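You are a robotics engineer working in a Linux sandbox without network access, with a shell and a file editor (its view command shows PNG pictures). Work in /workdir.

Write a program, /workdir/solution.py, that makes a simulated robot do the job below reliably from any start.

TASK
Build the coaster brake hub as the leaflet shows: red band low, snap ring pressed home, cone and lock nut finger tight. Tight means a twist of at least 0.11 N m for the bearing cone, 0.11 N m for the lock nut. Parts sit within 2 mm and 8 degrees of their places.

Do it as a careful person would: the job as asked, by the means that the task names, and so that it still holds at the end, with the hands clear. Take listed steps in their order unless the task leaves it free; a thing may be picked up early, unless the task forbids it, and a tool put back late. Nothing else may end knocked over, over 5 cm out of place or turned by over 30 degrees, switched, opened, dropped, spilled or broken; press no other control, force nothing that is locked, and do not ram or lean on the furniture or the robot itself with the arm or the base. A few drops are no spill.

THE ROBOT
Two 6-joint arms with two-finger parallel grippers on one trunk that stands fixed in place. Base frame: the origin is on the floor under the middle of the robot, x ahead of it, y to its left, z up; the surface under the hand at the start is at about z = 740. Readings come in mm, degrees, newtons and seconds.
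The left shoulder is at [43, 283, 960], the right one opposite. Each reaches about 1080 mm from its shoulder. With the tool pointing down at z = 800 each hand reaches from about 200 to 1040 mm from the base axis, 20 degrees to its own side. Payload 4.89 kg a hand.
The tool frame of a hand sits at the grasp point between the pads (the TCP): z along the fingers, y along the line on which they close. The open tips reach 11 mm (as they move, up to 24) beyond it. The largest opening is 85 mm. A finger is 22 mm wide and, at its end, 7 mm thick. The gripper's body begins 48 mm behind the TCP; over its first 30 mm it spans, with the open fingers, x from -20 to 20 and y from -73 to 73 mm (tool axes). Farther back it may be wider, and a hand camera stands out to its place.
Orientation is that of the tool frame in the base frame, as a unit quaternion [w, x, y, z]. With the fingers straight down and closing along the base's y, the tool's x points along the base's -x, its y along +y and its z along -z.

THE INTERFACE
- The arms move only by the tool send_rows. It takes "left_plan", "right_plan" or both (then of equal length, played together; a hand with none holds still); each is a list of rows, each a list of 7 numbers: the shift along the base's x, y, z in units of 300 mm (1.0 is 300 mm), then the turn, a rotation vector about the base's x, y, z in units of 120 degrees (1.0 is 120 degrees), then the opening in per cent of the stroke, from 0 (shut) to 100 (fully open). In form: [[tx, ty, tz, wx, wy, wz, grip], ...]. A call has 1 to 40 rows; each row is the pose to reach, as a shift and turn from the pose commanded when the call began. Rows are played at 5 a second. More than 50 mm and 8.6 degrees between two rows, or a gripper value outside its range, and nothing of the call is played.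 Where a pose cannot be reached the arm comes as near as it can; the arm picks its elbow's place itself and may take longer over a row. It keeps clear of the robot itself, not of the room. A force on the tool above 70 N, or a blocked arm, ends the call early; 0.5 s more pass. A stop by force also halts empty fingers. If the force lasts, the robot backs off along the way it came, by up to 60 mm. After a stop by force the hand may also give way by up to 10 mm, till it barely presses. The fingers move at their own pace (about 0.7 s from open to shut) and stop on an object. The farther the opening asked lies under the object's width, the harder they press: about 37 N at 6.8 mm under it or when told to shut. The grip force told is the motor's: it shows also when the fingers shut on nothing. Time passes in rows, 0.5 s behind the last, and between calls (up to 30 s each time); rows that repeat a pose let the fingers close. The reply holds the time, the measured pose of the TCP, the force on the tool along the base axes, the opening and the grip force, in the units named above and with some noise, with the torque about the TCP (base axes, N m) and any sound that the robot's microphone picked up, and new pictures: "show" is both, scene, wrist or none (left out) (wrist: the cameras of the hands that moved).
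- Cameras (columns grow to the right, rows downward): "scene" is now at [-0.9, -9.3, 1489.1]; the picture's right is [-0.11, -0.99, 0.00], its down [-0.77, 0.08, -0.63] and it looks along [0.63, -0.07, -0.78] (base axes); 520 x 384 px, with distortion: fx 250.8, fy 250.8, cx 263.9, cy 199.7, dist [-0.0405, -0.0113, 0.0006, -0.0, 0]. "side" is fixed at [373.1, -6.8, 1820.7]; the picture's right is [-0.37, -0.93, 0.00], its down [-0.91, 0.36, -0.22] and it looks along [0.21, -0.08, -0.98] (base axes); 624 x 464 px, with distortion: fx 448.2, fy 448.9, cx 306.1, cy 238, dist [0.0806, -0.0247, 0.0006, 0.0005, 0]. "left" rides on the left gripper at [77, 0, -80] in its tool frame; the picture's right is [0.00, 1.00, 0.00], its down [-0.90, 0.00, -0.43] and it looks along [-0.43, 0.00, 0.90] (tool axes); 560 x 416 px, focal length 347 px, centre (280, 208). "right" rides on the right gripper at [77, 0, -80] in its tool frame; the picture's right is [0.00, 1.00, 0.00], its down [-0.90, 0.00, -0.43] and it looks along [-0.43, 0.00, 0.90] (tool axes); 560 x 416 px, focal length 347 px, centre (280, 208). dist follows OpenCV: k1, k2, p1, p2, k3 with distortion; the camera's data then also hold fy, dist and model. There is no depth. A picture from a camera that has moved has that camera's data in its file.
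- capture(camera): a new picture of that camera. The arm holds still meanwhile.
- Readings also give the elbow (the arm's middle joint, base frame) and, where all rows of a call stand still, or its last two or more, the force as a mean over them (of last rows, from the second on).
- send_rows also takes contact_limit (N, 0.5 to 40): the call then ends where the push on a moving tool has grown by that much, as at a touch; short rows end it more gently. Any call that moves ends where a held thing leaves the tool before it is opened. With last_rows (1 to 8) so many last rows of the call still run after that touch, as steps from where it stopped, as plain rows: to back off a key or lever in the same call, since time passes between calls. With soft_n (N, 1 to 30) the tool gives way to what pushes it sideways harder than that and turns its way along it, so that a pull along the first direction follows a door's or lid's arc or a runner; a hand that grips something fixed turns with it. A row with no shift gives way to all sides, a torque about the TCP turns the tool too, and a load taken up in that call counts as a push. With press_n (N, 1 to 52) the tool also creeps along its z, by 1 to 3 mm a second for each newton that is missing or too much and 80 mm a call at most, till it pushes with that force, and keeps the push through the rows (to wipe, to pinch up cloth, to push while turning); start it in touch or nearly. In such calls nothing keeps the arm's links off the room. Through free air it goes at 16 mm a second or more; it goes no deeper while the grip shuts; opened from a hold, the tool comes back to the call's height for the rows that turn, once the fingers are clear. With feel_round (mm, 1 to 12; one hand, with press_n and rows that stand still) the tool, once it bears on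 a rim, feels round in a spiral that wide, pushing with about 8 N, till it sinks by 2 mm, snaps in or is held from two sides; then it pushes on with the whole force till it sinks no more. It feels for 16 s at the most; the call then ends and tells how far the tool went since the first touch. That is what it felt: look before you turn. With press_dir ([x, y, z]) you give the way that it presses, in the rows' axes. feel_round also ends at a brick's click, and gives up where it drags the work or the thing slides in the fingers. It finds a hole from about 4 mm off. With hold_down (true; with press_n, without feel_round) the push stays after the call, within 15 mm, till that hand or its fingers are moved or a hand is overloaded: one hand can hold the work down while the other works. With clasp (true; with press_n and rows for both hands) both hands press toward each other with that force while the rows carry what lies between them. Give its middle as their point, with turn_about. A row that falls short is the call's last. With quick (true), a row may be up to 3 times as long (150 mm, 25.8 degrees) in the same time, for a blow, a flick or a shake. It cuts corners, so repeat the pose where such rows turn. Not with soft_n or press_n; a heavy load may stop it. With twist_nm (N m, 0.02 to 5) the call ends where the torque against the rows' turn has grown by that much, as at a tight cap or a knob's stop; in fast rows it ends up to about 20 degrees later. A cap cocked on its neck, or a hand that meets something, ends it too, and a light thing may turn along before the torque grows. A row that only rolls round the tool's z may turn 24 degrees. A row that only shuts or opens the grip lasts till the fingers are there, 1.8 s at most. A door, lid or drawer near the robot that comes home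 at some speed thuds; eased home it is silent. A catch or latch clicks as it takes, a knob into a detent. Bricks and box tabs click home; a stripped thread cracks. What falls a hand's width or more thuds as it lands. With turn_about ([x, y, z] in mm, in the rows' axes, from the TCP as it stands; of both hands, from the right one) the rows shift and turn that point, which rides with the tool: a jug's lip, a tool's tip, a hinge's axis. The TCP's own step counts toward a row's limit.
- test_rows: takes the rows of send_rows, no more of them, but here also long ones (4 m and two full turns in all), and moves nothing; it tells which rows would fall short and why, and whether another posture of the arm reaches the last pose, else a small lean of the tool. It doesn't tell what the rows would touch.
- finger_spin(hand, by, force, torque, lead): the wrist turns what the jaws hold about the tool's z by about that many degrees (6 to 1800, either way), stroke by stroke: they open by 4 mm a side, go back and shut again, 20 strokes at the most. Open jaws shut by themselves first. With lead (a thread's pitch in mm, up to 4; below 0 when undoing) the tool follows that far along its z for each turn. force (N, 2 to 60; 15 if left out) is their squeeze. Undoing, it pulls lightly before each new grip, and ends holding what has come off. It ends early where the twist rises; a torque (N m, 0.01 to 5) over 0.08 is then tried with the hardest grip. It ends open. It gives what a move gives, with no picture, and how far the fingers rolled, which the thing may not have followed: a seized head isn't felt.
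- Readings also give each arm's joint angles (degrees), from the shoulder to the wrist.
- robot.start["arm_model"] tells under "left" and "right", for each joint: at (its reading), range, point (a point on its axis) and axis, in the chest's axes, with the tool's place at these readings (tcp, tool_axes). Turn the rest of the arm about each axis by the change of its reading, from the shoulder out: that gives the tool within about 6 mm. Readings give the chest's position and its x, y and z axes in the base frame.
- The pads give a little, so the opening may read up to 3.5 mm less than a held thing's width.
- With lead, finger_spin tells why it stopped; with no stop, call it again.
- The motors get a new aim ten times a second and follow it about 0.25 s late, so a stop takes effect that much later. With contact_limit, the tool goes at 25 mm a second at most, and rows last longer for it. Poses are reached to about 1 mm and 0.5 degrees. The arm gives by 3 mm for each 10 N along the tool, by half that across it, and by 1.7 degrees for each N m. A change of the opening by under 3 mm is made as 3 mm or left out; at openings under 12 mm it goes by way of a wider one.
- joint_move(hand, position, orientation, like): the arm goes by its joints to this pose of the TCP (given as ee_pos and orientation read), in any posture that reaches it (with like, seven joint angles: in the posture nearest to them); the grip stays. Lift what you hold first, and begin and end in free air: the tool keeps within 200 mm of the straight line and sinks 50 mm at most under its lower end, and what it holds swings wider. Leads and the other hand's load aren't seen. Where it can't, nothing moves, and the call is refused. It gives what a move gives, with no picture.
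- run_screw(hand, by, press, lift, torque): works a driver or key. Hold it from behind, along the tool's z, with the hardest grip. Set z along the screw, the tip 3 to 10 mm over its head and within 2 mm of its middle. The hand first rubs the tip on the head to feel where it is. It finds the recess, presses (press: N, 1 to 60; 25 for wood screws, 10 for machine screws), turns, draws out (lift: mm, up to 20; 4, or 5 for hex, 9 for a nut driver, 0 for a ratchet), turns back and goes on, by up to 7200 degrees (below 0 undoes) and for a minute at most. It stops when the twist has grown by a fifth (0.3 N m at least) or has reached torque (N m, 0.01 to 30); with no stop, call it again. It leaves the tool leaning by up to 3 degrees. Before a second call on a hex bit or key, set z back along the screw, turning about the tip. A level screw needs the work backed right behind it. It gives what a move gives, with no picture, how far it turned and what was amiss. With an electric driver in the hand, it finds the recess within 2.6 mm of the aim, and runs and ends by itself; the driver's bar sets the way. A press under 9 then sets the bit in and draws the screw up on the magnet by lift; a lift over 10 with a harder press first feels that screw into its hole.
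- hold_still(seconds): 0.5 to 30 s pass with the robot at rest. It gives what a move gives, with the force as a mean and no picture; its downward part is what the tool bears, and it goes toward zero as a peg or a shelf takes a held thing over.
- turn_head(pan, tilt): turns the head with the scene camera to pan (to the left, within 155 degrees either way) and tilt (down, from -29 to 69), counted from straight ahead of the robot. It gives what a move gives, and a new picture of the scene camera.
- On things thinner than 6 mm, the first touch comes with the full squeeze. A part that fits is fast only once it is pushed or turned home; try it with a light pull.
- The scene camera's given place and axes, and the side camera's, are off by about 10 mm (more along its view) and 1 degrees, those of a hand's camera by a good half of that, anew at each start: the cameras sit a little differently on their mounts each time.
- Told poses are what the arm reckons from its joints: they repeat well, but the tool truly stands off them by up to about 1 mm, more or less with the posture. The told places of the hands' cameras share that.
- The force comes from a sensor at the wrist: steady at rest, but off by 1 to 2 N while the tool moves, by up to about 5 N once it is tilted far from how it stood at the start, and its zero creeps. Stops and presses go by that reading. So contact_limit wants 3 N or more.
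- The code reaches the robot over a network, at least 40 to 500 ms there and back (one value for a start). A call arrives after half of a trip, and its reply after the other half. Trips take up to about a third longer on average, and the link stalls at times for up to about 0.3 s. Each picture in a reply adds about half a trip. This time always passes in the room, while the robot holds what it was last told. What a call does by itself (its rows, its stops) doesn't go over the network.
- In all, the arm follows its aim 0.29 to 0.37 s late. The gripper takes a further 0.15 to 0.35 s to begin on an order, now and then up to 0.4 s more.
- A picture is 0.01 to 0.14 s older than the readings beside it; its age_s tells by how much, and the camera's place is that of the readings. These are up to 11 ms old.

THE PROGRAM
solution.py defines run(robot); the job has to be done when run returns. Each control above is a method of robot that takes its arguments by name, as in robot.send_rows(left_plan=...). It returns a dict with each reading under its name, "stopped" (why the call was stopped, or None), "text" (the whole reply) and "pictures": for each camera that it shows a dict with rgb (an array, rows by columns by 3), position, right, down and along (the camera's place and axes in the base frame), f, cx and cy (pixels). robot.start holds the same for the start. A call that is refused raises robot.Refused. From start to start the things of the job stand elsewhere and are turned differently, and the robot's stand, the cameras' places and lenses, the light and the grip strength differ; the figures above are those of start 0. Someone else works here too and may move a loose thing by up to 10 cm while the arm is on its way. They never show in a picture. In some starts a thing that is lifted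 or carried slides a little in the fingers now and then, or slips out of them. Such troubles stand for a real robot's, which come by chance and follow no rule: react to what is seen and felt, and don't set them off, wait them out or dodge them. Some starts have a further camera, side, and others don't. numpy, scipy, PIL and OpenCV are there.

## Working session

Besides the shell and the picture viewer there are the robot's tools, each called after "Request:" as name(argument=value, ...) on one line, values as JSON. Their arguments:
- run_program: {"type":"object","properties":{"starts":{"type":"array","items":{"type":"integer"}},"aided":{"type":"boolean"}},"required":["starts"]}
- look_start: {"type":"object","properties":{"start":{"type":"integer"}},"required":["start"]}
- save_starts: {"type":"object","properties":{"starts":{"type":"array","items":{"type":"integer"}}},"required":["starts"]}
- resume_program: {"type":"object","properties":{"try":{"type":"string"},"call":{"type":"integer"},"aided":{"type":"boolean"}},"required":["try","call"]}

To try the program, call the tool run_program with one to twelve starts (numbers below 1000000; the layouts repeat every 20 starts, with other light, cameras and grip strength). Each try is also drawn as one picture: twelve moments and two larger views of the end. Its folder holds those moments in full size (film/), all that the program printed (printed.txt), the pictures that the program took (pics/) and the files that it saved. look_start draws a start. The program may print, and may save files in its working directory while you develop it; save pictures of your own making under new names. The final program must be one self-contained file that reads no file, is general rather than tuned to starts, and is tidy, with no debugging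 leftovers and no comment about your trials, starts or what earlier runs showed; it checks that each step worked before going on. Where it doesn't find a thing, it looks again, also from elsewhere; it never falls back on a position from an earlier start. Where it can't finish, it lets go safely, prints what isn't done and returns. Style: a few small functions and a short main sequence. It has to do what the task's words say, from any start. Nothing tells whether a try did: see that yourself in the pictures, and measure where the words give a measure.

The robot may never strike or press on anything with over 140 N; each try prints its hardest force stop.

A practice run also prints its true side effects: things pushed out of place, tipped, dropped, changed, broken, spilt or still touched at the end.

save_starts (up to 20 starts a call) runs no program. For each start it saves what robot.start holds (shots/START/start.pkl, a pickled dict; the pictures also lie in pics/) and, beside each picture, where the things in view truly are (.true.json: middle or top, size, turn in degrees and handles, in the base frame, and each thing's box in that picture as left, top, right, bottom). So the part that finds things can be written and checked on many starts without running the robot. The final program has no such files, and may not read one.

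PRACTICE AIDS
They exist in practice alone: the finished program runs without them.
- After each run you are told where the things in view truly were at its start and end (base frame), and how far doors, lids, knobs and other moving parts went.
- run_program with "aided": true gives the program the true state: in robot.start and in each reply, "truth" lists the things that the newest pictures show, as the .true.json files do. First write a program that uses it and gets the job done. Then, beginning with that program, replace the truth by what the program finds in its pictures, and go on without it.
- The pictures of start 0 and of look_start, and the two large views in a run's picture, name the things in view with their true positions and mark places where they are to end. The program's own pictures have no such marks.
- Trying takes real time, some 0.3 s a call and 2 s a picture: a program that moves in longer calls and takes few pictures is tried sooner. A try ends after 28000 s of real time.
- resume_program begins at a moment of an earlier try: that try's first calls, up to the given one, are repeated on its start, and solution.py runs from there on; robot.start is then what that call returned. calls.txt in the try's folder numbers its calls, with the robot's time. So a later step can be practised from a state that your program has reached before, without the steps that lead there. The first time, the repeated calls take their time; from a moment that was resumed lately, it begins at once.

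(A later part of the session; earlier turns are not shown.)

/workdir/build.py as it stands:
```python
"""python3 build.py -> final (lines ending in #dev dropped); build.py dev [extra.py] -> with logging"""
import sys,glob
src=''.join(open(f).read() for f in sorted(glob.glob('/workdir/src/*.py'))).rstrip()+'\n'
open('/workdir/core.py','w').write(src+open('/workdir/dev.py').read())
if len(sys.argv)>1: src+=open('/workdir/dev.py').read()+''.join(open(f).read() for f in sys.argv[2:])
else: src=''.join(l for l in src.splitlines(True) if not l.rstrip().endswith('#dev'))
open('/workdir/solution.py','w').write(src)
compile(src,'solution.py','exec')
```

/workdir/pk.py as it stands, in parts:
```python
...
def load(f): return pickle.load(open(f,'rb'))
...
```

View /workdir/runs/041_start13/film.png

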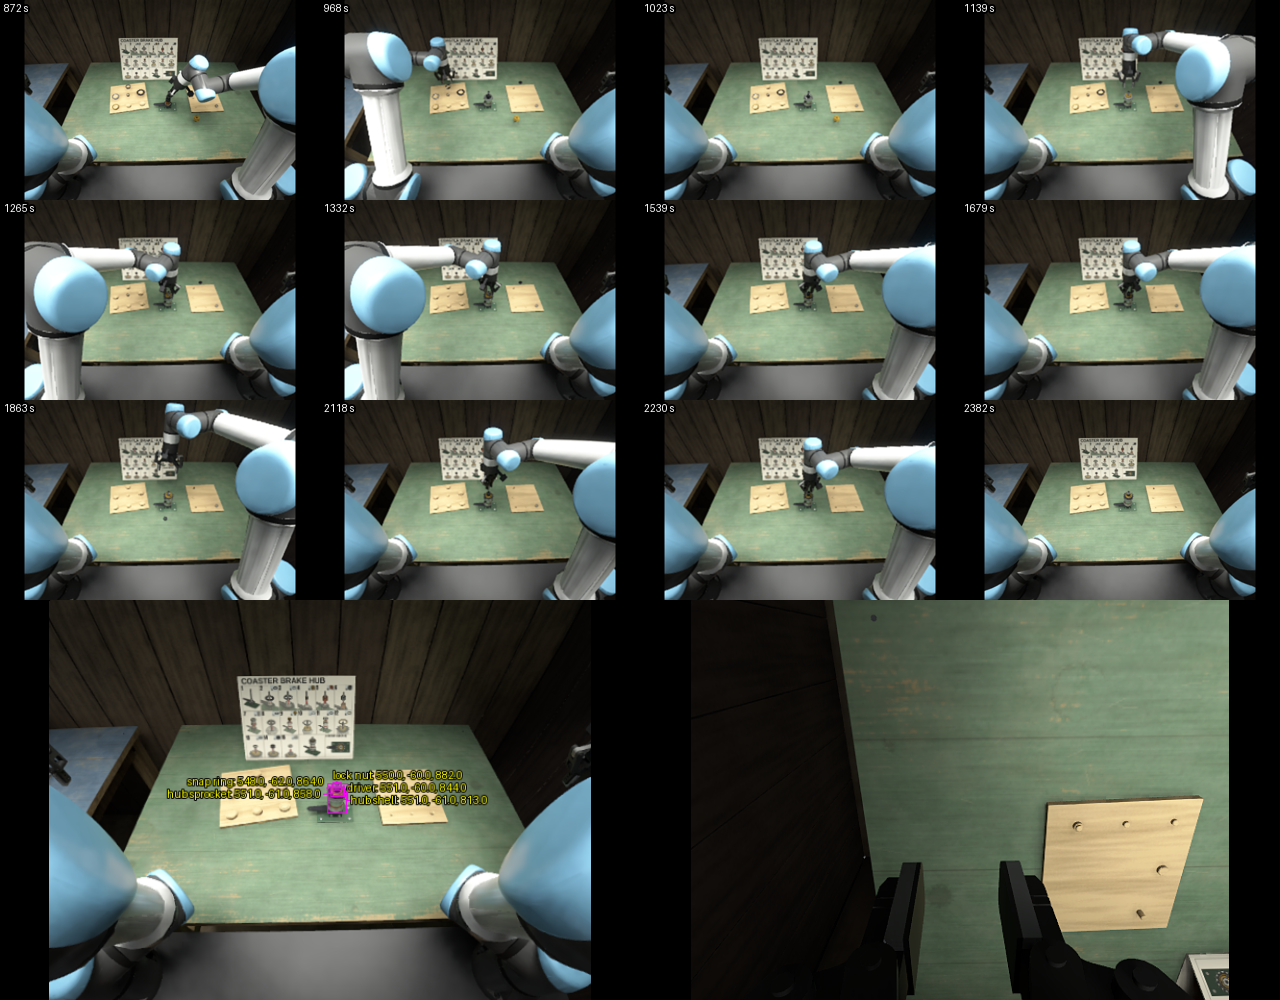

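```bash
cd /workdir; grep -v '  seat ' runs/039_start13/notes.txt | sed -n '/STEP 10/,/STEP 13/p' | cut -c1-200; grep -E '^(58|59)[0-9] ' runs/039_start13/log.txt | cut -c1-330; grep -E '^74[5-9] ' runs/041_start13/log.txt | cut -c1-400
```

```text
[524] STEP 10 hub sprocket t=1128
[532]    spins [0.64 0.62 0.61 0.57] 0.4652040759303281 87.14932383309142
[537]   inspect 1.62 [663.66 123.93 765.5 ] [ 0.01 -0.52  0.  ] tilt 0.0 yaw -80 ['1.35/0', '1.33/0', '1.14/0', '1.13/0']
[537]    spins [0.66 0.56 0.56 0.55] 0.5094513173356874 -80.48378345845663
[537]   plan left pitch 0 width 61 held [-4.   -0.   16.55] yaws -3 -76 tilts 0 0 [550.3  -60.96 856.3 ]
[541]   hover [1.   0.79] [ 0.24 -0.15  0.  ]
[543]    sink  -0.2 [-0.3  0.6 -0.3]
[544]    sink  -0.1 [-0.2  0.9 -0.1]
[545]   grip 61.2 [-0.34 -0.25 -0.35] [-0.39  0.79  0.05]
[548]   in hand 0.62 (slid 0.64) [ 0.34 -0.03 -0.04] [-0.11 -0.32  0.27] width 61.2  [(array([ 0.34,  1.04, -0.84]), 1)]
[552]    settle 0.55 [ 0.3  -0.36 43.11]
[553]    sink  -0.1 [-0.6  0.7 -0.9]
[554]    settle 0.45 [-0.1  -0.36 10.01]
[555]    sink  1.2 [-0.6 -0.7  2.6]
[563]   seated 0.63 [0.63 0.25 0.61 0.56 0.5 ] [ 0.16 -0.4   1.05] [-0.03  0.09 -0.52] [([550.0, -60.0, 858.0], -153.0, 0, [856.0, 859.0])]
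[563]     through 0.11 [0.52 0.38]
[563] STEP 11 snap ring t=1201
[567]   inspect 1.43 [540.11 280.72 763.75] [-0.35 -0.23  0.  ] tilt 0.0 yaw -79 ['1.19/3', '1.11/0', '1.01/13', '0.98/13']
[567]   plan left pitch 0 width 42 held [ 0.    0.   20.76] yaws 11 -30 tilts 0 0 [550.3  -60.96 861.8 ]
[570]   hover [1.   0.66] [ 0.21 -0.12  0.  ]
[572]    sink  0.2 [-0.2  0.3 -0.5]
[573]    sink  -0.3 [-0.3  0.1 -0.2]
[574]   grip 42.3 [-0.59 -0.22 -0.46] [-0.26  0.24  0.05]
[577]   in hand 0.48 (slid 0.49) [ 0.1  -0.09  0.01] [-0.03 -0.08 -0.  ] width 42.0  [(array([ 0.41,  1.26, -0.29]), 0)]
[579]    sink  -0.5 [ 0.   0.4 -0.2]
[581]    settle 0.5 [ 0.46 -0.14  4.29]
[582]    sink  0.6 [-0.5  0.7 -0.3]
[588]    sink  -0.5 [-0.1  0.4 -0.8]
[591]    settle 0.5 [ 0.23  0.41 10.01]
[592]    sink  the force on the tool changed 4.1 [-0.4  0.2  0.6]
[592]    top 1.6
[593]    press 15 [ 0.03 -0.29  0.41] [-3.58  1.02 13.68] 33.6 True
[599] STEP 12 small ball ring t=1273
[603]   inspect 1.51 [643.44 211.62 764.5 ] [-0.08 -0.7   0.  ] tilt 0.0 yaw -80 ['1.30/0', '0.97/0', '0.90/36', '0.85/16']
[603]   plan left pitch 0 width 23 held [-7.5   0.   25.18] yaws -5 -30 tilts 0 0 [550.3  -60.96 863.4 ]
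[606]   hover [1.   0.66] [0.33 0.3  0.  ]
[608]    sink  0.2 [-0.7  0.5 -0.4]
[609]    sink  0.6 [-0.3  0.  -0.7]
[610]   grip 22.9 [-0.27 -0.35  0.42] [-0.3   0.2  -0.55]
[613]   in hand 0.56 (slid 0.57) [-0.23  0.41 -0.01] [-0.01 -0.03  0.  ] width 22.9  [(array([-0.23,  0.52, -0.83]), 0)]
[615]    sink  0.1 [-0.8  0.4 -0.6]
[615]    settle 0.35 [ 0.11 -0.12  4.11]
[616]    sink  1.2 [-0.7  0.7  1.7]
[617]      wiggle 0.9 0.0 [ 0.51 -0.12] -0.1 [-2.53  1.46  4.1 ]
[618]      wiggle 0.9 60.0 [0.51 0.18] -0.1 [-0.64 -0.86  3.71]
[619]      wiggle 0.9 120.0 [0.01 0.18] -0.1 [0.91 0.41 3.83]
[620]      wiggle 0.9 180.0 [-0.59  0.08] 0.0 [1.04 0.47 3.86]
[621]      wiggle 0.9 240.0 [-0.19 -0.52] 0.0 [-0.87  2.3   4.31]
[622]      wiggle 0.9 300.0 [-0.19 -0.62] 0.0 [-0.88  2.2   4.3 ]
[623]      wiggle 1.8 0.0 [ 1.61 -0.32] -1.1 [-2.48  2.34  3.05]
[628]    sink  0.1 [-0.2  0.6 -0.7]
[629]    settle 0.35 [-0.17  0.01 10.2 ]
[630]    sink  the force on the tool changed 2.8 [-0.7  0.7  0.7]
[630]    top 0.3
[633] STEP 13 bearing cone t=1345
580 1010 1237.3 send_rows {'left_plan': 2} [549.7, -60.5, 886.7] 42.0 [0.1, 0.5, -0.4] [-0.08, 0.03, -0.01] 
581 1011 1238.5 send_rows {'left_plan': 2} [550.6, -60.4, 886.4] 42.0 [-0.3, 0.4, -0.4] [-0.06, -0.03, 0.0] 
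582 1018 1241.0 send_rows {'left_plan': 9, 'contact_limit': 4} [550.5, -60.2, 882.0] 42.0 [-0.5, 0.7, -0.3] [-0.1, -0.05, 0.02] 
583 1024 1242.8 send_rows {'left_plan': 3} [550.5, -60.2, 882.0] 50.8 [-0.3, 0.8, -0.4] [-0.1, -0.02, 0.02] 
584 1024 1244.5 send_rows {'left_plan': 5} [550.4, -60.4, 896.7] 50.8 [-0.2, 0.5, -1.0] [-0.06, 0.01, -0.01] 
585 1025 1246.1 send_rows {'left_plan': 4} [550.2, -60.3, 921.9] 50.8 [-0.6, -0.1, -0.9] [0.03, -0.06, -0.02] 
586 1026 1247.4 send_rows {'left_plan': 3} [550.2, -60.3, 921.8] 50.8 [-0.3, -0.2, -1.1] [0.03, -0.03, -0.01] 
587 1026 1248.8 send_rows {'left_plan': 3} [551.3, -60.9, 921.6] 50.8 [-0.1, 0.4, -0.9] [-0.05, 0.0, 0.0] 
588 1027 1251.2 send_rows {'left_plan': 8, 'contact_limit': 8} [550.7, -61.0, 895.5] 50.8 [-0.1, 0.4, -0.8] [-0.06, -0.01, 0.02] 
589 1028 1252.9 send_rows {'left_plan': 3} [550.7, -61.0, 895.6] 36.8 [-0.2, 0.3, -1.0] [-0.05, -0.02, 0.01] 
590 1029 1254.1 send_rows {'left_plan': 2} [550.7, -61.0, 895.6] 36.8 [-0.5, 0.5, -1.0] [-0.07, -0.06, 0.01] 
591 1029 1255.2 send_rows {'left_plan': 2} [550.8, -60.1, 896.0] 36.8 [-0.5, 0.7, -0.5] [-0.1, -0.07, 0.02] 
592 1034 1260.8 send_rows {'left_plan': 29, 'contact_limit': 4} [550.5, -60.1, 887.6] 36.8 [-0.4, 0.2, 0.6] [-0.01, -0.02, 0.0] stopped in row 25 (left hand): the force on the tool changed by as much as was asked; the commanded pose now lies on the row's line, as far along as the tool got
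593 1044 1263.6 send_rows {'left_plan': 10, 'press_n': 15} [550.6, -60.8, 886.4] 33.6 [-3.6, 0.2, 13.8] [0.07, 0.03, 0.02] heard: snap
594 1048 1264.9 send_rows {'left_plan': 3} [551.1, -60.1, 886.9] 36.8 [-0.4, -0.1, -0.6] [0.02, -0.05, 0.0] stopped in row 3 (left hand): the held thing left the tool; the commanded pose is now the measured one
595 1049 1266.5 send_rows {'left_plan': 4} [550.5, -61.3, 894.4] 36.8 [-0.2, 0.5, -1.1] [-0.07, -0.02, 0.0] 
596 1050 1267.8 send_rows {'left_plan': 3} [550.7, -60.1, 894.4] 36.8 [-0.4, 0.1, -1.4] [0.0, -0.06, 0.0] 
597 1050 1269.2 send_rows {'left_plan': 3} [550.5, -61.2, 894.2] 36.8 [-0.1, 0.3, -1.1] [-0.04, -0.02, 0.0] 
598 1051 1271.0 send_rows {'left_plan': 3} [550.5, -61.2, 894.2] 44.7 [-0.4, 0.4, -1.0] [-0.05, -0.04, 0.01] 
599 1052 1272.7 send_rows {'left_plan': 5} [550.3, -60.9, 934.5] 44.7 [-0.2, 0.1, -0.8] [0.0, -0.02, 0.0] 
745 673 1796.2 send_rows {'right_plan': 7, 'contact_limit': 8} [537.3, -57.3, 893.6] 33.1 [-0.6, 0.8, 0.9] [-0.17, -0.08, -0.06] 
746 674 1798.0 send_rows {'right_plan': 5, 'contact_limit': 5} [537.4, -57.4, 890.8] 33.1 [-0.5, 0.8, 0.7] [-0.18, -0.09, -0.09] 
747 682 1800.3 send_rows {'right_plan': 3} [537.5, -57.2, 890.9] 24.9 [-0.6, 0.8, 0.7] [-0.17, -0.11, -0.06] 
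748 686 1803.1 send_rows {'right_plan': 10, 'contact_limit': 25} [537.4, -57.4, 931.8] 24.9 [-0.5, 1.1, -0.5] [-0.22, -0.17, -0.13] 
749 689 1805.1 send_rows {'right_plan': 22} [536.2, -109.7, 946.4] 16.5 [-0.9, 0.6, 0.0] [-0.17, -0.18, -0.02] heard: thud | stopped in row 6 (right hand): the held thing left the tool; the commanded pose is now the measured one
```

```bash
cd /workdir; cat > t30.py <<'E'
import pickle,glob,sys
run,name=sys.argv[1:3]; last=None
for f in sorted(glob.glob(f'runs/{run}/pk/*.pkl')):
    p=pickle.load(open(f,'rb'))
    s=[(t['centre'],t['yaw'],t['tilt'],t['foot_top_z']) for t in p['truth'] or [] if t['name']==name]
    if s and s!=last: print(p['n'],s); last=s
E
python3 t30.py 039_start13 'snap ring'; echo; python3 t30.py 041_start13 'snap ring'; echo;  python3 t30.py 041_start13 'bearing cone'; grep -n heard runs/041_start13/log.txt | cut -c1-260
```

```text
3 [([540.0, 281.0, 764.0], -80.0, 0, [762.0, 765.0])]
577 [([550.0, -60.0, 909.0], -127.0, 0, [907.0, 911.0])]
601 [([551.0, -60.0, 861.0], -127.0, 0, [860.0, 863.0])]
715 [([550.0, -60.0, 861.0], -129.0, 0, [860.0, 863.0])]
821 [([550.0, -60.0, 861.0], -130.0, 0, [860.0, 863.0])]
915 [([550.0, -61.0, 861.0], -132.0, 0, [860.0, 863.0])]
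1018 [([550.0, -61.0, 861.0], -133.0, 0, [860.0, 863.0])]
1119 [([550.0, -61.0, 861.0], -134.0, 0, [860.0, 863.0])]
1213 [([550.0, -61.0, 861.0], -136.0, 0, [860.0, 863.0])]

637 [([551.0, -61.0, 863.0], -121.0, 0, [861.0, 864.0])]
700 [([551.0, -61.0, 863.0], -122.0, 0, [861.0, 864.0])]
758 [([548.0, -62.0, 864.0], -100.0, 8, [858.0, 870.0])]
851 [([548.0, -62.0, 864.0], -101.0, 7, [859.0, 869.0])]

637 [([779.0, -328.0, 745.0], 172.0, 180, [740.0, 751.0])]
650 [([550.0, -61.0, 911.0], -156.0, 179, [906.0, 917.0])]
700 [([550.0, -60.0, 871.0], -166.0, 180, [866.0, 877.0])]
758 [([456.0, -42.0, 745.0], -29.0, 0, [740.0, 751.0])]
812 [([550.0, -61.0, 912.0], -59.0, 0, [906.0, 917.0])]
851 [([550.0, -60.0, 872.0], -57.0, 0, [866.0, 877.0])]
116:749 689 1805.1 send_rows {'right_plan': 22} [536.2, -109.7, 946.4] 16.5 [-0.9, 0.6, 0.0] [-0.17, -0.18, -0.02] heard: thud | stopped in row 6 (right hand): the held thing left the tool; the commanded pose is now the measured one
```

```bash
cd /workdir; python3 build.py dev
```

```text
(no output)
```

Request:
run_program(starts=[0,3], aided=true)

```text
start 0: the program ran to its end; ended at 1667 s after 626 calls; force stops 0; side effects: none; picture: runs/042_start0/film.png
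truly, at the start (base frame, mm): large dust cover middle [503.0, 60.0, 764.0], turned -88.0 degrees; large ball ring middle [499.0, 150.0, 765.0], turned -88.0 degrees; clutch spring middle [462.0, -23.0, 747.0], turned 69.0 degrees; brake shoe middle [674.0, -195.0, 753.0], turned 10.0 degrees; brake shoe middle [780.0, -304.0, 753.0], turned 52.0 degrees; clutch cone middle [755.0, -73.0, 752.0], turned -117.0 degrees; hub shell middle [734.0, -491.0, 775.0], turned -154.0 degrees; large ball ring middle [669.0, 151.0, 765.0], turned -88.0 degrees; driver middle [596.0, -217.0, 760.0], turned -105.0 degrees; small dust cover middle [586.0, 238.0, 763.0], turned -88.0 degrees; hub sprocket middle [598.0, 63.0, 765.0], turned -88.0 degrees; small ball ring middle [589.0, 153.0, 764.0], turned -88.0 degrees; snap ring middle [496.0, 235.0, 764.0], turned -88.0 degrees; bearing cone middle [745.0, -369.0, 745.0], turned -168.0 degrees; lock nut middle [495.0, -512.0, 762.0], turned -83.0 degrees; ring board middle [582.0, 150.0, 753.0], turned -88.0 degrees
truly, at the end (base frame, mm): large dust cover middle [550.0, -161.0, 776.0], turned 180.0 degrees; large ball ring middle [550.0, -161.0, 781.0], turned -120.0 degrees; clutch spring middle [549.0, -160.0, 803.0], turned 53.0 degrees; brake shoe middle [560.0, -160.0, 798.0], turned -89.0 degrees; brake shoe middle [541.0, -160.0, 798.0], turned 91.0 degrees; clutch cone middle [550.0, -160.0, 819.0], turned -71.0 degrees; hub shell middle [550.0, -161.0, 813.0], turned -123.0 degrees; large ball ring middle [550.0, -161.0, 847.0], turned -118.0 degrees; driver middle [550.0, -161.0, 844.0], turned -66.0 degrees; small dust cover middle [550.0, -160.0, 855.0], turned -133.0 degrees; hub sprocket middle [550.0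, -161.0, 858.0], turned -66.0 degrees; small ball ring middle [550.0, -161.0, 863.0], turned -106.0 degrees; snap ring middle [550.0, -161.0, 861.0], turned -136.0 degrees; bearing cone middle [550.0, -160.0, 872.0], turned -152.0 degrees; lock nut middle [550.0, -160.0, 882.0], turned -15.0 degrees; hub parts board middle [573.0, -437.0, 754.0], turned -83.0 degrees
Trouble with the brake shoe: the brake shoe is no longer where it was.
The hub is built.

start 3: the program ran to its end; ended at 1737 s after 665 calls; force stops 0; side effects: none; picture: runs/042_start3/film.png
truly, at the start (base frame, mm): large dust cover middle [605.0, 62.0, 764.0], turned -60.0 degrees; large ball ring middle [561.0, 141.0, 765.0], turned -60.0 degrees; clutch spring middle [711.0, -42.0, 747.0], turned 33.0 degrees; brake shoe middle [678.0, -336.0, 765.0], turned 91.0 degrees; brake shoe middle [511.0, -462.0, 753.0], turned 164.0 degrees; clutch cone middle [453.0, -372.0, 752.0], turned 4.0 degrees; hub shell middle [646.0, -77.0, 775.0], turned -49.0 degrees; large ball ring middle [711.0, 220.0, 765.0], turned -60.0 degrees; driver middle [548.0, -214.0, 772.0], turned -28.0 degrees; small dust cover middle [597.0, 259.0, 763.0], turned -60.0 degrees; hub sprocket middle [688.0, 109.0, 765.0], turned -60.0 degrees; small ball ring middle [639.0, 185.0, 764.0], turned -60.0 degrees; snap ring middle [519.0, 214.0, 764.0], turned -60.0 degrees; bearing cone middle [452.0, -284.0, 745.0], turned -15.0 degrees; lock nut middle [563.0, -382.0, 762.0], turned -85.0 degrees; hub parts board middle [644.0, -309.0, 754.0], turned -85.0 degrees
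truly, at the end (base frame, mm): large dust cover middle [550.0, -111.0, 776.0], turned -150.0 degrees; large ball ring middle [550.0, -111.0, 781.0], turned -78.0 degrees; clutch spring middle [550.0, -111.0, 803.0], turned 56.0 degrees; brake shoe middle [541.0, -111.0, 798.0], turned 91.0 degrees; brake shoe middle [560.0, -110.0, 798.0], turned -87.0 degrees; clutch cone middle [550.0, -110.0, 819.0], turned 36.0 degrees; hub shell middle [550.0, -111.0, 813.0], turned -51.0 degrees; large ball ring middle [551.0, -111.0, 847.0], turned -92.0 degrees; driver middle [551.0, -111.0, 844.0], turned -22.0 degrees; small dust cover middle [550.0, -111.0, 855.0], turned -25.0 degrees; hub sprocket middle [551.0, -111.0, 858.0], turned -22.0 degrees; small ball ring middle [551.0, -110.0, 863.0], turned -60.0 degrees; snap ring middle [551.0, -111.0, 861.0], turned -119.0 degrees; bearing cone middle [550.0, -110.0, 872.0], turned 1.0 degrees; lock nut middle [550.0, -110.0, 882.0], turned -74.0 degrees
Trouble with the hub shell: the hub shell is no longer where it was.
The hub is built.
```

```bash
cd /workdir; ls runs/042_start0; for r in 042_start0 042_start3; do grep -E 'after|pinch|spin |press|top |TROUBLE|SLID' runs/$r/notes.txt | cut -c1-170; grep -c wiggle runs/$r/notes.txt; done
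```

```text
calls.txt
film
film.png
log.txt
notes.txt
pics
pk
printed.txt
solution.py
st
[151] TROUBLE the brake shoe is no longer where it was
[297]   pinch right 1.4898936043914848 0
[301]   pinched 33.2 [-1.08  0.15  0.31] 0.1
[305]    after [[([560.0, -160.0, 798.0], -89.0, 0, [785.0, 811.0]), ([541.0, -160.0, 798.0], 91.0, 0, [785.0, 811.0])], [([550.0, -160.0, 819.0], -71.0, 0, [807.0, 831.0
[358]    top 0.2
[477]    top 1.1
[478]    press 15 [-0.22 -0.15  0.61] [-2.13  1.73 13.34] 36.7 False
[479]    press 30 [ 0.18 -0.05 -0.29] [-4.73  4.98 27.72] 34.3 True
[513]    top -0.0
[545]    spin [ 0.2   0.68 -1.12] 37.6 None ['fingers rolled: 900.0']
[549]    spin [-0.4   0.78 -0.42] 37.6 the twist at the wrist rose to the torque asked for ['fingers rolled: 536.0']
[556]    spin [-0.4   0.58  0.48] 37.6 the twist at the wrist rose to the torque asked for ['fingers rolled: 1.0']
[566]    top -0.4
[596]    spin [-0.1   0.58 -2.07] 29.2 None ['fingers rolled: 900.0']
[599]    spin [-0.3   0.58 -0.97] 29.2 None ['fingers rolled: 900.0']
[605]    spin [-0.6   0.68 -1.07] 29.2 the twist at the wrist rose to the torque asked for ['fingers rolled: 351.0']
[610]    spin [-0.3   0.78 -0.07] 29.2 the twist at the wrist rose to the torque asked for ['fingers rolled: 0.0']
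[617]    top -0.2
17
[78]   in hand 0.57 (slid 0.79) [-3.89  0.01  5.11] [-0.   -8.85 -0.  ] width 52.1 SLID [(array([-1.54,  1.56,  6.63]), 0)]
[252]   pinch right 1.4183586811164521 0
[256]   pinched 33.3 [ 0.44 -1.1   1.32] 0.0
[260]    after [[([541.0, -111.0, 798.0], 91.0, 0, [785.0, 811.0]), ([560.0, -110.0, 798.0], -87.0, 0, [785.0, 811.0])], [([551.0, -111.0, 819.0], 35.0, 0, [807.0, 831.0]
[264] TROUBLE the hub shell is no longer where it was
[312]   pinch right 1.4183586811164521 0
[317]   pinched 33.3 [ 0.46 -1.14  1.02] 0.1
[321]    after [[([541.0, -111.0, 798.0], 91.0, 0, [785.0, 811.0]), ([560.0, -110.0, 798.0], -87.0, 0, [785.0, 811.0])], [([551.0, -111.0, 819.0], 35.0, 0, [807.0, 831.0]
[382]    top 0.9
[518]    top 1.7
[519]    press 15 [ 0.16 -0.53  1.11] [-2.37  2.76 14.1 ] 36.7 False
[520]    press 30 [ 0.26 -0.43  1.01] [-5.32  5.57 28.56] 35.6 False
[521]    press 42 [-0.34 -0.43 -0.39] [-7.8   7.66 40.38] 36.1 True
[559]    top 0.5
[590]    spin [-0.29  0.7  -2.92] 37.5 None ['fingers rolled: 900.0']
[598]    spin [-0.19 -0.1  -1.12] 37.2 the twist at the wrist rose to the torque asked for ['fingers rolled: 531.0']
[601]    spin [-0.19  0.3   0.38] 36.4 the twist at the wrist rose to the torque asked for ['fingers rolled: 1.0']
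[606]    top -0.7
[633]    spin [-0.29  0.1  -0.67] 29.1 None ['fingers rolled: 900.0']
[637]    spin [-0.29  0.3  -1.17] 28.8 None ['fingers rolled: 900.0']
[642]    spin [-0.39  0.4  -0.17] 29.1 the twist at the wrist rose to the torque asked for ['fingers rolled: 351.0']
[646]    spin [-0.39  0.3   0.23] 29.1 the twist at the wrist rose to the torque asked for ['fingers rolled: 1.0']
[657]    top -1.1
34
```

Request:
run_program(starts=[7,8,11,14,15,16], aided=true)

```text
start 7: the program ran to its end; ended at 2083 s after 843 calls; force stops 0; side effects: none; picture: runs/043_start7/film.png
truly, at the start (base frame, mm): large dust cover middle [467.0, -37.0, 764.0], turned -82.0 degrees; large ball ring middle [455.0, 53.0, 765.0], turned -82.0 degrees; clutch spring middle [766.0, -259.0, 747.0], turned 23.0 degrees; brake shoe middle [644.0, -392.0, 765.0], turned -112.0 degrees; brake shoe middle [594.0, -438.0, 765.0], turned -73.0 degrees; clutch cone middle [763.0, -62.0, 752.0], turned 12.0 degrees; hub shell middle [438.0, -377.0, 775.0], turned 16.0 degrees; large ball ring middle [624.0, 70.0, 765.0], turned -82.0 degrees; driver middle [601.0, -517.0, 760.0], turned -98.0 degrees; small dust cover middle [533.0, 149.0, 763.0], turned -82.0 degrees; hub sprocket middle [561.0, -24.0, 765.0], turned -82.0 degrees; small ball ring middle [544.0, 64.0, 764.0], turned -82.0 degrees; snap ring middle [444.0, 137.0, 764.0], turned -82.0 degrees; bearing cone middle [584.0, -157.0, 751.0], turned 35.0 degrees; lock nut middle [555.0, -419.0, 762.0], turned -87.0 degrees; ring board middle [537.0, 61.0, 753.0], turned -82.0 degrees
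truly, at the end (base frame, mm): large dust cover middle [550.0, -160.0, 776.0], turned -177.0 degrees; large ball ring middle [551.0, -161.0, 781.0], turned -117.0 degrees; clutch spring middle [550.0, -161.0, 803.0], turned 24.0 degrees; brake shoe middle [560.0, -160.0, 798.0], turned -91.0 degrees; brake shoe middle [541.0, -160.0, 798.0], turned 90.0 degrees; clutch cone middle [550.0, -160.0, 819.0], turned -32.0 degrees; hub shell middle [550.0, -160.0, 813.0], turned 49.0 degrees; large ball ring middle [550.0, -160.0, 847.0], turned -106.0 degrees; driver middle [549.0, -160.0, 844.0], turned -52.0 degrees; small dust cover middle [550.0, -161.0, 855.0], turned -131.0 degrees; hub sprocket middle [550.0, -161.0, 858.0], turned -53.0 degrees; small ball ring middle [550.0, -160.0, 863.0], turned -118.0 degrees; snap ring middle [549.0, -160.0, 861.0], turned -74.0 degrees; bearing cone middle [550.0, -160.0, 872.0], turned 47.0 degrees; lock nut middle [550.0, -160.0, 882.0], turned -75.0 degrees
Trouble with the brake shoe: the brake shoe is no longer where it was.
Trouble with the brake shoe: the brake shoe has slid too far in the fingers.
Trouble with the brake shoe: the right arm was stopped: stopped in row 5 (right hand): the held thing left the tool; the commanded pose is now the measured one.
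Trouble with the clutch cone: the right arm was stopped: stopped in row 10 (right hand): the held thing left the tool; the commanded pose is now the measured one.
The hub is built.

start 8: the program ran to its end; ended at 1798 s after 675 calls; force stops 0; side effects: none; picture: runs/043_start8/film.png
truly, at the start (base frame, mm): large dust cover middle [497.0, 81.0, 764.0], turned -73.0 degrees; large ball ring middle [472.0, 168.0, 765.0], turned -73.0 degrees; clutch spring middle [667.0, -224.0, 759.0], turned -168.0 degrees; brake shoe middle [713.0, -252.0, 747.0], turned -64.0 degrees; brake shoe middle [553.0, -311.0, 765.0], turned 58.0 degrees; clutch cone middle [778.0, -49.0, 752.0], turned 168.0 degrees; hub shell middle [691.0, -61.0, 775.0], turned -10.0 degrees; large ball ring middle [636.0, 212.0, 765.0], turned -73.0 degrees; driver middle [539.0, -33.0, 760.0], turned -36.0 degrees; small dust cover middle [534.0, 275.0, 763.0], turned -73.0 degrees; hub sprocket middle [588.0, 109.0, 765.0], turned -73.0 degrees; small ball ring middle [558.0, 193.0, 764.0], turned -73.0 degrees; snap ring middle [447.0, 249.0, 764.0], turned -73.0 degrees; bearing cone middle [810.0, -117.0, 745.0], turned 96.0 degrees; lock nut middle [551.0, -428.0, 762.0], turned -64.0 degrees; ring board middle [551.0, 189.0, 753.0], turned -73.0 degrees
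truly, at the end (base frame, mm): large dust cover middle [600.0, -110.0, 776.0], turned -166.0 degrees; large ball ring middle [601.0, -110.0, 781.0], turned -81.0 degrees; clutch spring middle [601.0, -110.0, 803.0], turned -78.0 degrees; brake shoe middle [610.0, -109.0, 798.0], turned -90.0 degrees; brake shoe middle [591.0, -110.0, 798.0], turned 91.0 degrees; clutch cone middle [601.0, -110.0, 819.0], turned -131.0 degrees; hub shell middle [601.0, -110.0, 813.0], turned -7.0 degrees; large ball ring middle [601.0, -110.0, 847.0], turned -94.0 degrees; driver middle [601.0, -110.0, 844.0], turned -39.0 degrees; hub sprocket middle [600.0, -110.0, 858.0], turned -40.0 degrees; small ball ring middle [601.0, -110.0, 863.0], turned -120.0 degrees; snap ring middle [601.0, -110.0, 861.0], turned -74.0 degrees; bearing cone middle [600.0, -110.0, 872.0], turned 71.0 degrees; lock nut middle [600.0, -110.0, 882.0], turned -15.0 degrees
Trouble with the bearing cone: the bearing cone is not between the fingers.
The hub is built.

start 11: the program ran to its end; ended at 2077 s after 848 calls; force stops 0; side effects: none; picture: runs/043_start11/film.png
truly, at the start (base frame, mm): large dust cover middle [551.0, 9.0, 764.0], turned -63.0 degrees; large ball ring middle [510.0, 90.0, 765.0], turned -63.0 degrees; clutch spring middle [571.0, -486.0, 759.0], turned -80.0 degrees; brake shoe middle [485.0, -114.0, 753.0], turned 95.0 degrees; brake shoe middle [485.0, -441.0, 753.0], turned -3.0 degrees; clutch cone middle [537.0, -161.0, 752.0], turned -16.0 degrees; hub shell middle [784.0, -142.0, 775.0], turned 146.0 degrees; large ball ring middle [663.0, 163.0, 765.0], turned -63.0 degrees; driver middle [752.0, -219.0, 760.0], turned -171.0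 degrees; small dust cover middle [551.0, 206.0, 763.0], turned -63.0 degrees; hub sprocket middle [635.0, 53.0, 765.0], turned -63.0 degrees; small ball ring middle [590.0, 131.0, 764.0], turned -63.0 degrees; snap ring middle [471.0, 165.0, 764.0], turned -63.0 degrees; bearing cone middle [570.0, -352.0, 757.0], turned 9.0 degrees; lock nut middle [535.0, -455.0, 762.0], turned -110.0 degrees; ring board middle [584.0, 125.0, 753.0], turned -63.0 degrees
truly, at the end (base frame, mm): large dust cover middle [600.0, -161.0, 776.0], turned -147.0 degrees; large ball ring middle [600.0, -160.0, 781.0], turned -79.0 degrees; brake shoe middle [591.0, -160.0, 798.0], turned 91.0 degrees; brake shoe middle [609.0, -160.0, 798.0], turned -89.0 degrees; clutch cone middle [600.0, -160.0, 819.0], turned -12.0 degrees; hub shell middle [600.0, -160.0, 813.0], turned 148.0 degrees; large ball ring middle [600.0, -160.0, 847.0], turned -89.0 degrees; driver middle [601.0, -160.0, 844.0], turned -152.0 degrees; small dust cover middle [601.0, -159.0, 855.0], turned -127.0 degrees; hub sprocket middle [601.0, -160.0, 858.0], turned -32.0 degrees; small ball ring middle [601.0, -160.0, 863.0], turned -120.0 degrees; snap ring middle [601.0, -160.0, 861.0], turned -14.0 degrees; bearing cone middle [600.0, -160.0, 872.0], turned -5.0 degrees; lock nut middle [600.0, -160.0, 882.0], turned -75.0 degrees
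Trouble with the hub sprocket: the hub sprocket does not go down.
The hub is built.

start 14: the program ran to its end; ended at 1535 s after 637 calls; force stops 0; side effects: none; picture: runs/043_start14/film.png
truly, at the start (base frame, mm): large dust cover middle [538.0, 215.0, 764.0], turned -117.0 degrees; large ball ring middle [579.0, 295.0, 765.0], turned -117.0 degrees; clutch spring middle [815.0, -3.0, 747.0], turned 79.0 degrees; brake shoe middle [589.0, -135.0, 753.0], turned -24.0 degrees; brake shoe middle [578.0, -263.0, 765.0], turned -102.0 degrees; clutch cone middle [886.0, -168.0, 752.0], turned 102.0 degrees; hub shell middle [733.0, -439.0, 787.0], turned -114.0 degrees; large ball ring middle [728.0, 212.0, 765.0], turned -117.0 degrees; driver middle [816.0, -103.0, 760.0], turned 118.0 degrees; small dust cover middle [698.0, 329.0, 763.0], turned -117.0 degrees; hub sprocket middle [622.0, 171.0, 765.0], turned -117.0 degrees; small ball ring middle [659.0, 253.0, 764.0], turned -117.0 degrees; snap ring middle [618.0, 370.0, 764.0], turned -117.0 degrees; bearing cone middle [779.0, -239.0, 757.0], turned -92.0 degrees; lock nut middle [571.0, -382.0, 762.0], turned -97.0 degrees; ring board middle [651.0, 255.0, 753.0], turned -117.0 degrees
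truly, at the end (base frame, mm): large dust cover middle [651.0, -60.0, 776.0], turned -45.0 degrees; large ball ring middle [651.0, -60.0, 781.0], turned -159.0 degrees; clutch spring middle [650.0, -60.0, 803.0], turned 169.0 degrees; brake shoe middle [641.0, -60.0, 798.0], turned 91.0 degrees; brake shoe middle [659.0, -60.0, 798.0], turned -91.0 degrees; clutch cone middle [650.0, -61.0, 819.0], turned 102.0 degrees; hub shell middle [651.0, -60.0, 813.0], turned -81.0 degrees; large ball ring middle [650.0, -60.0, 847.0], turned -163.0 degrees; driver middle [650.0, -61.0, 844.0], turned 128.0 degrees; small dust cover middle [650.0, -60.0, 855.0], turned 160.0 degrees; hub sprocket middle [650.0, -61.0, 858.0], turned -114.0 degrees; small ball ring middle [651.0, -61.0, 863.0], turned -148.0 degrees; snap ring middle [650.0, -61.0, 861.0], turned -159.0 degrees; bearing cone middle [650.0, -60.0, 872.0], turned -76.0 degrees; lock nut middle [650.0, -60.0, 882.0], turned -74.0 degrees
The hub is built.

start 15: the program ran to its end; ended at 1712 s after 855 calls; force stops 1, the hardest at 70 N; side effects: none; picture: runs/043_start15/film.png
truly, at the start (base frame, mm): large dust cover middle [586.0, 120.0, 764.0], turned -80.0 degrees; large ball ring middle [569.0, 208.0, 765.0], turned -80.0 degrees; clutch spring middle [656.0, -382.0, 747.0], turned 35.0 degrees; brake shoe middle [939.0, 57.0, 753.0], turned 55.0 degrees; brake shoe middle [659.0, -173.0, 765.0], turned -137.0 degrees; clutch cone middle [605.0, -249.0, 752.0], turned 122.0 degrees; hub shell middle [731.0, -372.0, 775.0], turned -160.0 degrees; large ball ring middle [738.0, 234.0, 765.0], turned -80.0 degrees; driver middle [906.0, -88.0, 760.0], turned -15.0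 degrees; small dust cover middle [643.0, 308.0, 763.0], turned -80.0 degrees; hub sprocket middle [679.0, 137.0, 765.0], turned -80.0 degrees; small ball ring middle [658.0, 225.0, 764.0], turned -80.0 degrees; snap ring middle [554.0, 292.0, 764.0], turned -80.0 degrees; bearing cone middle [879.0, 46.0, 745.0], turned -129.0 degrees; lock nut middle [675.0, -290.0, 762.0], turned -90.0 degrees; ring board middle [651.0, 221.0, 753.0], turned -80.0 degrees
truly, at the end (base frame, mm): large dust cover middle [700.0, -10.0, 776.0], turned -3.0 degrees; large ball ring middle [701.0, -10.0, 781.0], turned -55.0 degrees; clutch spring middle [699.0, -11.0, 803.0], turned 111.0 degrees; brake shoe middle [691.0, -10.0, 798.0], turned 89.0 degrees; brake shoe middle [710.0, -10.0, 798.0], turned -89.0 degrees; clutch cone middle [700.0, -11.0, 819.0], turned 96.0 degrees; hub shell middle [701.0, -10.0, 813.0], turned -143.0 degrees; large ball ring middle [702.0, -10.0, 847.0], turned -85.0 degrees; driver middle [958.0, 42.0, 756.0], turned -67.0 degrees; small dust cover middle [643.0, 308.0, 763.0], turned -80.0 degrees; hub sprocket middle [679.0, 137.0, 765.0], turned -80.0 degrees; small ball ring middle [658.0, 225.0, 764.0], turned -80.0 degrees; snap ring middle [554.0, 292.0, 764.0], turned -80.0 degrees; bearing cone middle [879.0, 46.0, 745.0], turned -129.0 degrees; lock nut middle [675.0, -290.0, 762.0], turned -90.0 degrees
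Trouble with the large ball ring: the left arm was stopped: stopped in row 3 (left hand): the force on the tool passed its limit at 70 N (the readings are from after the stop); the commanded pose is now the measured one.
Trouble with the driver: the right arm was stopped: stopped in row 10 (right hand): the held thing left the tool; the commanded pose is now the measured one.
Trouble with the driver: the driver is not between the fingers.
Trouble with the driver: the driver is not between the fingers.
Trouble with the driver: the driver is no longer where it was.
Trouble with the driver: the driver is no longer where it was.
Trouble with the driver: the driver is no longer where it was.
Trouble with the driver: the driver is no longer where it was.
Not done: driver, small dust cover, hub sprocket, snap ring, small ball ring, bearing cone, lock nut.

start 16: the program ran to its end; ended at 2575 s after 1102 calls; force stops 0; side effects: none; picture: runs/043_start16/film.png
truly, at the start (base frame, mm): large dust cover middle [449.0, 279.0, 764.0], turned -104.0 degrees; large ball ring middle [471.0, 366.0, 765.0], turned -104.0 degrees; clutch spring middle [830.0, -275.0, 747.0], turned 9.0 degrees; brake shoe middle [518.0, 95.0, 753.0], turned -61.0 degrees; brake shoe middle [825.0, -133.0, 747.0], turned -77.0 degrees; clutch cone middle [610.0, 0.0, 758.0], turned -152.0 degrees; hub shell middle [786.0, 25.0, 775.0], turned 61.0 degrees; large ball ring middle [634.0, 320.0, 765.0], turned -104.0 degrees; driver middle [633.0, -259.0, 772.0], turned -147.0 degrees; small dust cover middle [579.0, 427.0, 763.0], turned -104.0 degrees; hub sprocket middle [541.0, 256.0, 765.0], turned -104.0 degrees; small ball ring middle [558.0, 344.0, 764.0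], turned -104.0 degrees; snap ring middle [492.0, 449.0, 764.0], turned -104.0 degrees; bearing cone middle [491.0, -173.0, 745.0], turned 180.0 degrees; lock nut middle [574.0, -243.0, 762.0], turned -96.0 degrees; ring board middle [550.0, 344.0, 753.0], turned -104.0 degrees
truly, at the end (base frame, mm): large dust cover middle [600.0, 40.0, 776.0], turned -150.0 degrees; large ball ring middle [601.0, 39.0, 781.0], turned -166.0 degrees; clutch spring middle [600.0, 40.0, 803.0], turned 105.0 degrees; brake shoe middle [715.0, 8.0, 747.0], turned -170.0 degrees; brake shoe middle [590.0, 39.0, 798.0], turned 93.0 degrees; clutch cone middle [600.0, 39.0, 818.0], turned -125.0 degrees; hub shell middle [601.0, 40.0, 813.0], turned 48.0 degrees; large ball ring middle [600.0, 39.0, 847.0], turned -122.0 degrees; driver middle [600.0, 39.0, 844.0], turned -139.0 degrees; small dust cover middle [600.0, 39.0, 855.0], turned -119.0 degrees; hub sprocket middle [600.0, 39.0, 858.0], turned -139.0 degrees; small ball ring middle [601.0, 40.0, 863.0], turned -72.0 degrees; snap ring middle [600.0, 39.0, 861.0], turned -165.0 degrees; bearing cone middle [600.0, 40.0, 872.0], turned -163.0 degrees; lock nut middle [600.0, 40.0, 882.0], turned -61.0 degrees; ring board middle [550.0, 344.0, 753.0], turned -104.0 degrees
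Trouble with the driver: the driver does not go down.
Trouble with the driver: the driver does not go down.
The hub is built.
```

```bash
cd /workdir; grep -v '  seat \|wiggle' runs/043_start16/notes.txt | sed -n '/STEP 3/,/STEP 7/p' | cut -c1-220; python3 t30.py 043_start16 'brake shoe' | cut -c1-200
```

```text
[145] STEP 3 brake shoe t=363
[150]   inspect 1.50 [519.15  94.01 753.  ] [0.75 0.02 0.  ] tilt 0.0 yaw 30 ['1.46/0', '1.46/0', '1.46/0', '1.07/0']
[150]   plan left pitch -14 width 32 held [ 5.03  0.   35.64] yaws 30 0 tilts 14 14 [600.49  38.74 785.  ]
[153]   hover [1.  0.7] [0.4 0.4 0. ]
[155]    sink  -0.3 [0.2 0.2 1. ]
[156]    sink  0.1 [-0.1  0.7  0.8]
[157]   grip 31.7 [ 0.05 -0.15 -0.06] [-0.22  0.47  0.87]
[160]   in hand 0.59 (slid 0.62) [0.01 0.   0.01] [ 0.08 -0.05  0.09] width 31.7  [(array([-0.42,  1.71, -0.59]), 0)]
[167]    settle 0.7 [-0.5   0.35 13.5 ]
[168]    sink  0.5 [0.2 0.3 0.6]
[169]    in True [-0.6  -0.15  2.2 ] [0.5 0.5 0.3]
[170]    sink the force on the tool changed  2.0 [0.3 0.1 1.1]
[180]   seated 0.62 [0.62 0.46 0.24] [-0.   -0.15 -0.38] [0.46 0.16 1.52] [([609.0, 39.0, 798.0], -89.0, 0, [785.0, 811.0])]
[180]     through 0.26 [2.   0.39]
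[180] STEP 4 brake shoe t=433
[185]   inspect 1.62 [ 825.04 -134.69  746.94] [ 0.29 -1.05  0.05] tilt 90.6 yaw -82 ['1.61/89', '1.58/90', '1.50/88', '1.33/89']
[185]   plan right pitch 77 width 32 held [ 9.63  0.   18.72] yaws 11 -152 tilts 16 16 [ 758.93 -459.88  756.76]
[188]   hover [1.   0.87] [ 0.05 -0.02  0.  ]
[190]    sink  -0.4 [0.3 0.4 0.1]
[191]    sink  -0.3 [0.8 0.2 0.7]
[192]   grip 31.7 [ 0.21 -0.49 -0.51] [ 0.94 -0.02  0.86]
[195]   in hand 0.69 (slid 0.71) [0.2  0.06 0.06] [-0.03 -0.04  0.03] width 31.7  [(array([-0.83,  0.78,  0.32]), 90)]
[197]    sink  the force on the tool changed 2.4 [ 0.1  0.1 -0.1]
[204]   inspect 1.71 [ 747.83 -465.99  747.16] [ 1.25 -1.86  0.19] tilt 90.0 yaw 120 ['1.67/90', '1.66/89', '1.58/89', '1.08/91']
[204]   plan right pitch -42 width 32 held [-7.89  0.   27.77] yaws 19 -30 tilts 49 42 [ 560.42 -470.    740.  ]
[207]   hover [1.   0.78] [-0.28 -0.32  0.  ]
[209]    sink  -0.0 [-1.2  0.8 -0.9]
[210]    sink  -0.0 [-1.5  0.7 -1. ]
[211]   grip 31.7 [ 0.16  0.3  -0.25] [-1.64  0.75 -0.71]
[214]   in hand 0.47 (slid 0.65) [-2.98  0.16  6.52] [ 0.02  1.11 -0.01] width 31.7 SLID [(array([ 0.2 , -0.03,  7.19]), 1)]
[216]    sink  0.1 [0.  0.6 0.3]
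[223]   inspect 1.34 [ 557.95 -468.05  753.  ] [ 5.95 -3.05 -0.  ] tilt 0.0 yaw 155 ['1.33/0', '1.32/0', '0.94/10', '0.83/15']
[223]   plan right pitch 14 width 32 held [-5.03  0.   35.64] yaws -25 0 tilts 14 14 [600.49  38.74 785.  ]
[226]   hover [1.  0.8] [-0.39  0.11  0.  ]
[228]    sink  0.6 [-0.1 -0.3 -0.1]
[229]    sink  -0.1 [ 0.3 -0.4  0. ]
[230]   grip 31.7 [ 0.15  0.04 -0.26] [-0.08 -0.02  1.75]
[233]   in hand 0.56 (slid 0.58) [ 0.82  0.17 -0.19] [-0.01 -0.13  0.02] width 31.7  [(array([-0.01,  0.33,  1.09]), 0)]
[237]    settle 0.5 [-0.42  0.16 13.36]
[238]    sink  0.2 [-0.6  0.2 -0.9]
[239]    in True [-0.22  0.05  1.96] [-0.9  0.5 -1. ]
[240]    sink  the force on the tool changed 1.9 [0.  0.2 0.1]
[248]   seated 0.47 [0.47 0.38 0.29] [ 0.4   0.15 -0.45] [ 0.28  0.55 -0.7 ] [([610.0, 39.0, 798.0], -89.0, 0, [785.0, 811.0]), ([591.0, 40.0, 798.0], 89.0, 0, [785.0, 811.0])]
[248]     through 0.11 [1.5  0.81]
[248] STEP 5 clutch cone t=597
[252]   inspect 1.34 [610.22  -1.61 758.  ] [-0.07 -0.01  0.  ] tilt 0.0 yaw 2 ['1.29/0', '0.96/10', '0.90/179', '0.90/0']
[252]   plan left pitch -28 width 31 held [-2.81  0.   34.88] yaws -58 -30 tilts 28 28 [600.49  38.74 807.  ]
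[256]   hover [0.86 0.5 ] [ 0.7  -0.15  0.  ]
[258]    sink  -0.0 [ 1.  -0.2  1.5]
[259]    sink  0.2 [ 1.3 -0.2  1.7]
[260]   grip 30.7 [-0.39 -0.26 -0.02] [ 1.32 -0.3   1.49]
[263]   in hand 0.62 (slid 0.63) [0.74 0.1  0.4 ] [ 0.05 -0.12  0.03] width 30.7  [(array([-1.37,  1.34, -0.5 ]), 0)]
[268]    settle 0.6 [-0.38  0.31 92.13]
[269]    sink  0.0 [0.3 0.2 0.5]
[274]    settle 0.7 [-0.38 -0.49  6.53]
[275]    sink the force on the tool changed  4.0 [0.4 0.3 1.7]
[279]    sink  0.4 [1.  0.7 2.6]
[288]   seated 0.29 [0.29 0.27 0.2  0.13 0.1 ] [1.17 0.13 0.39] [-0.22  0.5   0.05] [([601.0, 40.0, 817.0], -123.0, 14, [801.0, 834.0])]
[288]     through 0.08 [0.71 0.7 ]
[288] STEP 6 hub shell t=686
[288]   pinch left 1.4322774849425808 1
[291]    sink  0.3 [-1.1  1.  -0.3]
[292]    settle 0.45 [0.01 0.4  0.29]
[293]   pinched 32.9 [-1.1   0.98  0.04] 0.2
[297]    after [[([591.0, 39.0, 798.0], 93.0, 0, [785.0, 811.0])], [([602.0, 39.0, 818.0], -123.0, 12, [802.0, 834.0])]]
[303]   inspect 1.31 [786.19  23.72 775.  ] [-0.62  0.38  0.  ] tilt 0.0 yaw -2 ['1.27/0', '1.24/179', '0.86/0', '0.80/14']
[303]   plan left pitch 0 width 47 held [ 0.    0.   82.97] yaws -17 -30 tilts 0 0 [600.49  38.74 778.5 ]
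[307]   hover [1.   0.88] [ 0.95 -0.2   0.  ]
[309]    sink  -0.3 [ 0.6 -0.3  0.2]
[310]    sink  0.7 [ 0.5 -0.3  0.5]
[311]   grip 46.8 [ 0.25 -0.28  0.53] [0.39 0.15 1.49]
[314]   in hand 0.52 (slid 0.53) [ 1.03 -0.08 -0.05] [0.   0.03 0.  ] width 46.8  [(array([-1.03,  0.68, -0.95]), 0)]
[315]    settle 0.35 [ -0.    -0.19 120.75]
[316]    sink  0.4 [ 0.8 -0.1 -2.6]
[318]    settle 0.5 [-0.3  -0.39 32.85]
[319]    sink  0.9 [ 0.1 -0.6 -0.3]
[327]   seated 0.61 [0.61 0.52 0.52] [ 0.87 -0.34  0.61] [-0.06  0.14 -0.15] [([601.0, 40.0, 813.0], 48.0, 0, [778.0, 848.0])]
[327]     through 0.14 [0.85 0.84]
[327] STEP 7 large ball ring t=779
3 [([518.0, 95.0, 753.0], -61.0, 0, [740.0, 766.0]), ([825.0, -133.0, 747.0], -77.0, 90, [738.0, 755.0])]
160 [([616.0, 40.0, 920.0], -89.0, 0, [907.0, 933.0]), ([825.0, -133.0, 747.0], -77.0, 90, [738.0, 755.0])]
177 [([609.0, 39.0, 798.0], -89.0, 0, [785.0, 811.0]), ([825.0, -133.0, 747.0], -77.0, 90, [738.0, 755.0])]
195 [([609.0, 39.0, 798.0], -89.0, 0, [785.0, 811.0]), ([747.0, -465.0, 771.0], 121.0, 90, [763.0, 779.0])]
202 [([609.0, 39.0, 798.0], -89.0, 0, [785.0, 811.0]), ([747.0, -465.0, 747.0], 121.0, 90, [738.0, 755.0])]
214 [([609.0, 39.0, 798.0], -89.0, 0, [785.0, 811.0]), ([551.0, -464.0, 777.0], 63.0, 1, [764.0, 790.0])]
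221 [([609.0, 39.0, 798.0], -89.0, 0, [785.0, 811.0]), ([557.0, -467.0, 753.0], 64.0, 0, [740.0, 766.0])]
233 [([609.0, 39.0, 798.0], -89.0, 0, [785.0, 811.0]), ([584.0, 39.0, 920.0], 89.0, 0, [906.0, 933.0])]
245 [([610.0, 39.0, 798.0], -89.0, 0, [785.0, 811.0]), ([591.0, 40.0, 798.0], 89.0, 0, [785.0, 811.0])]
263 [([715.0, 8.0, 747.0], -170.0, 90, [738.0, 755.0]), ([589.0, 39.0, 798.0], 90.0, 0, [784.0, 811.0])]
285 [([715.0, 8.0, 747.0], -170.0, 90, [738.0, 755.0]), ([589.0, 39.0, 797.0], 91.0, 2, [784.0, 811.0])]
301 [([715.0, 8.0, 747.0], -170.0, 90, [738.0, 755.0]), ([591.0, 39.0, 798.0], 93.0, 0, [785.0, 811.0])]
324 [([715.0, 8.0, 747.0], -170.0, 90, [738.0, 755.0]), ([590.0, 39.0, 798.0], 93.0, 0, [785.0, 811.0])]
```

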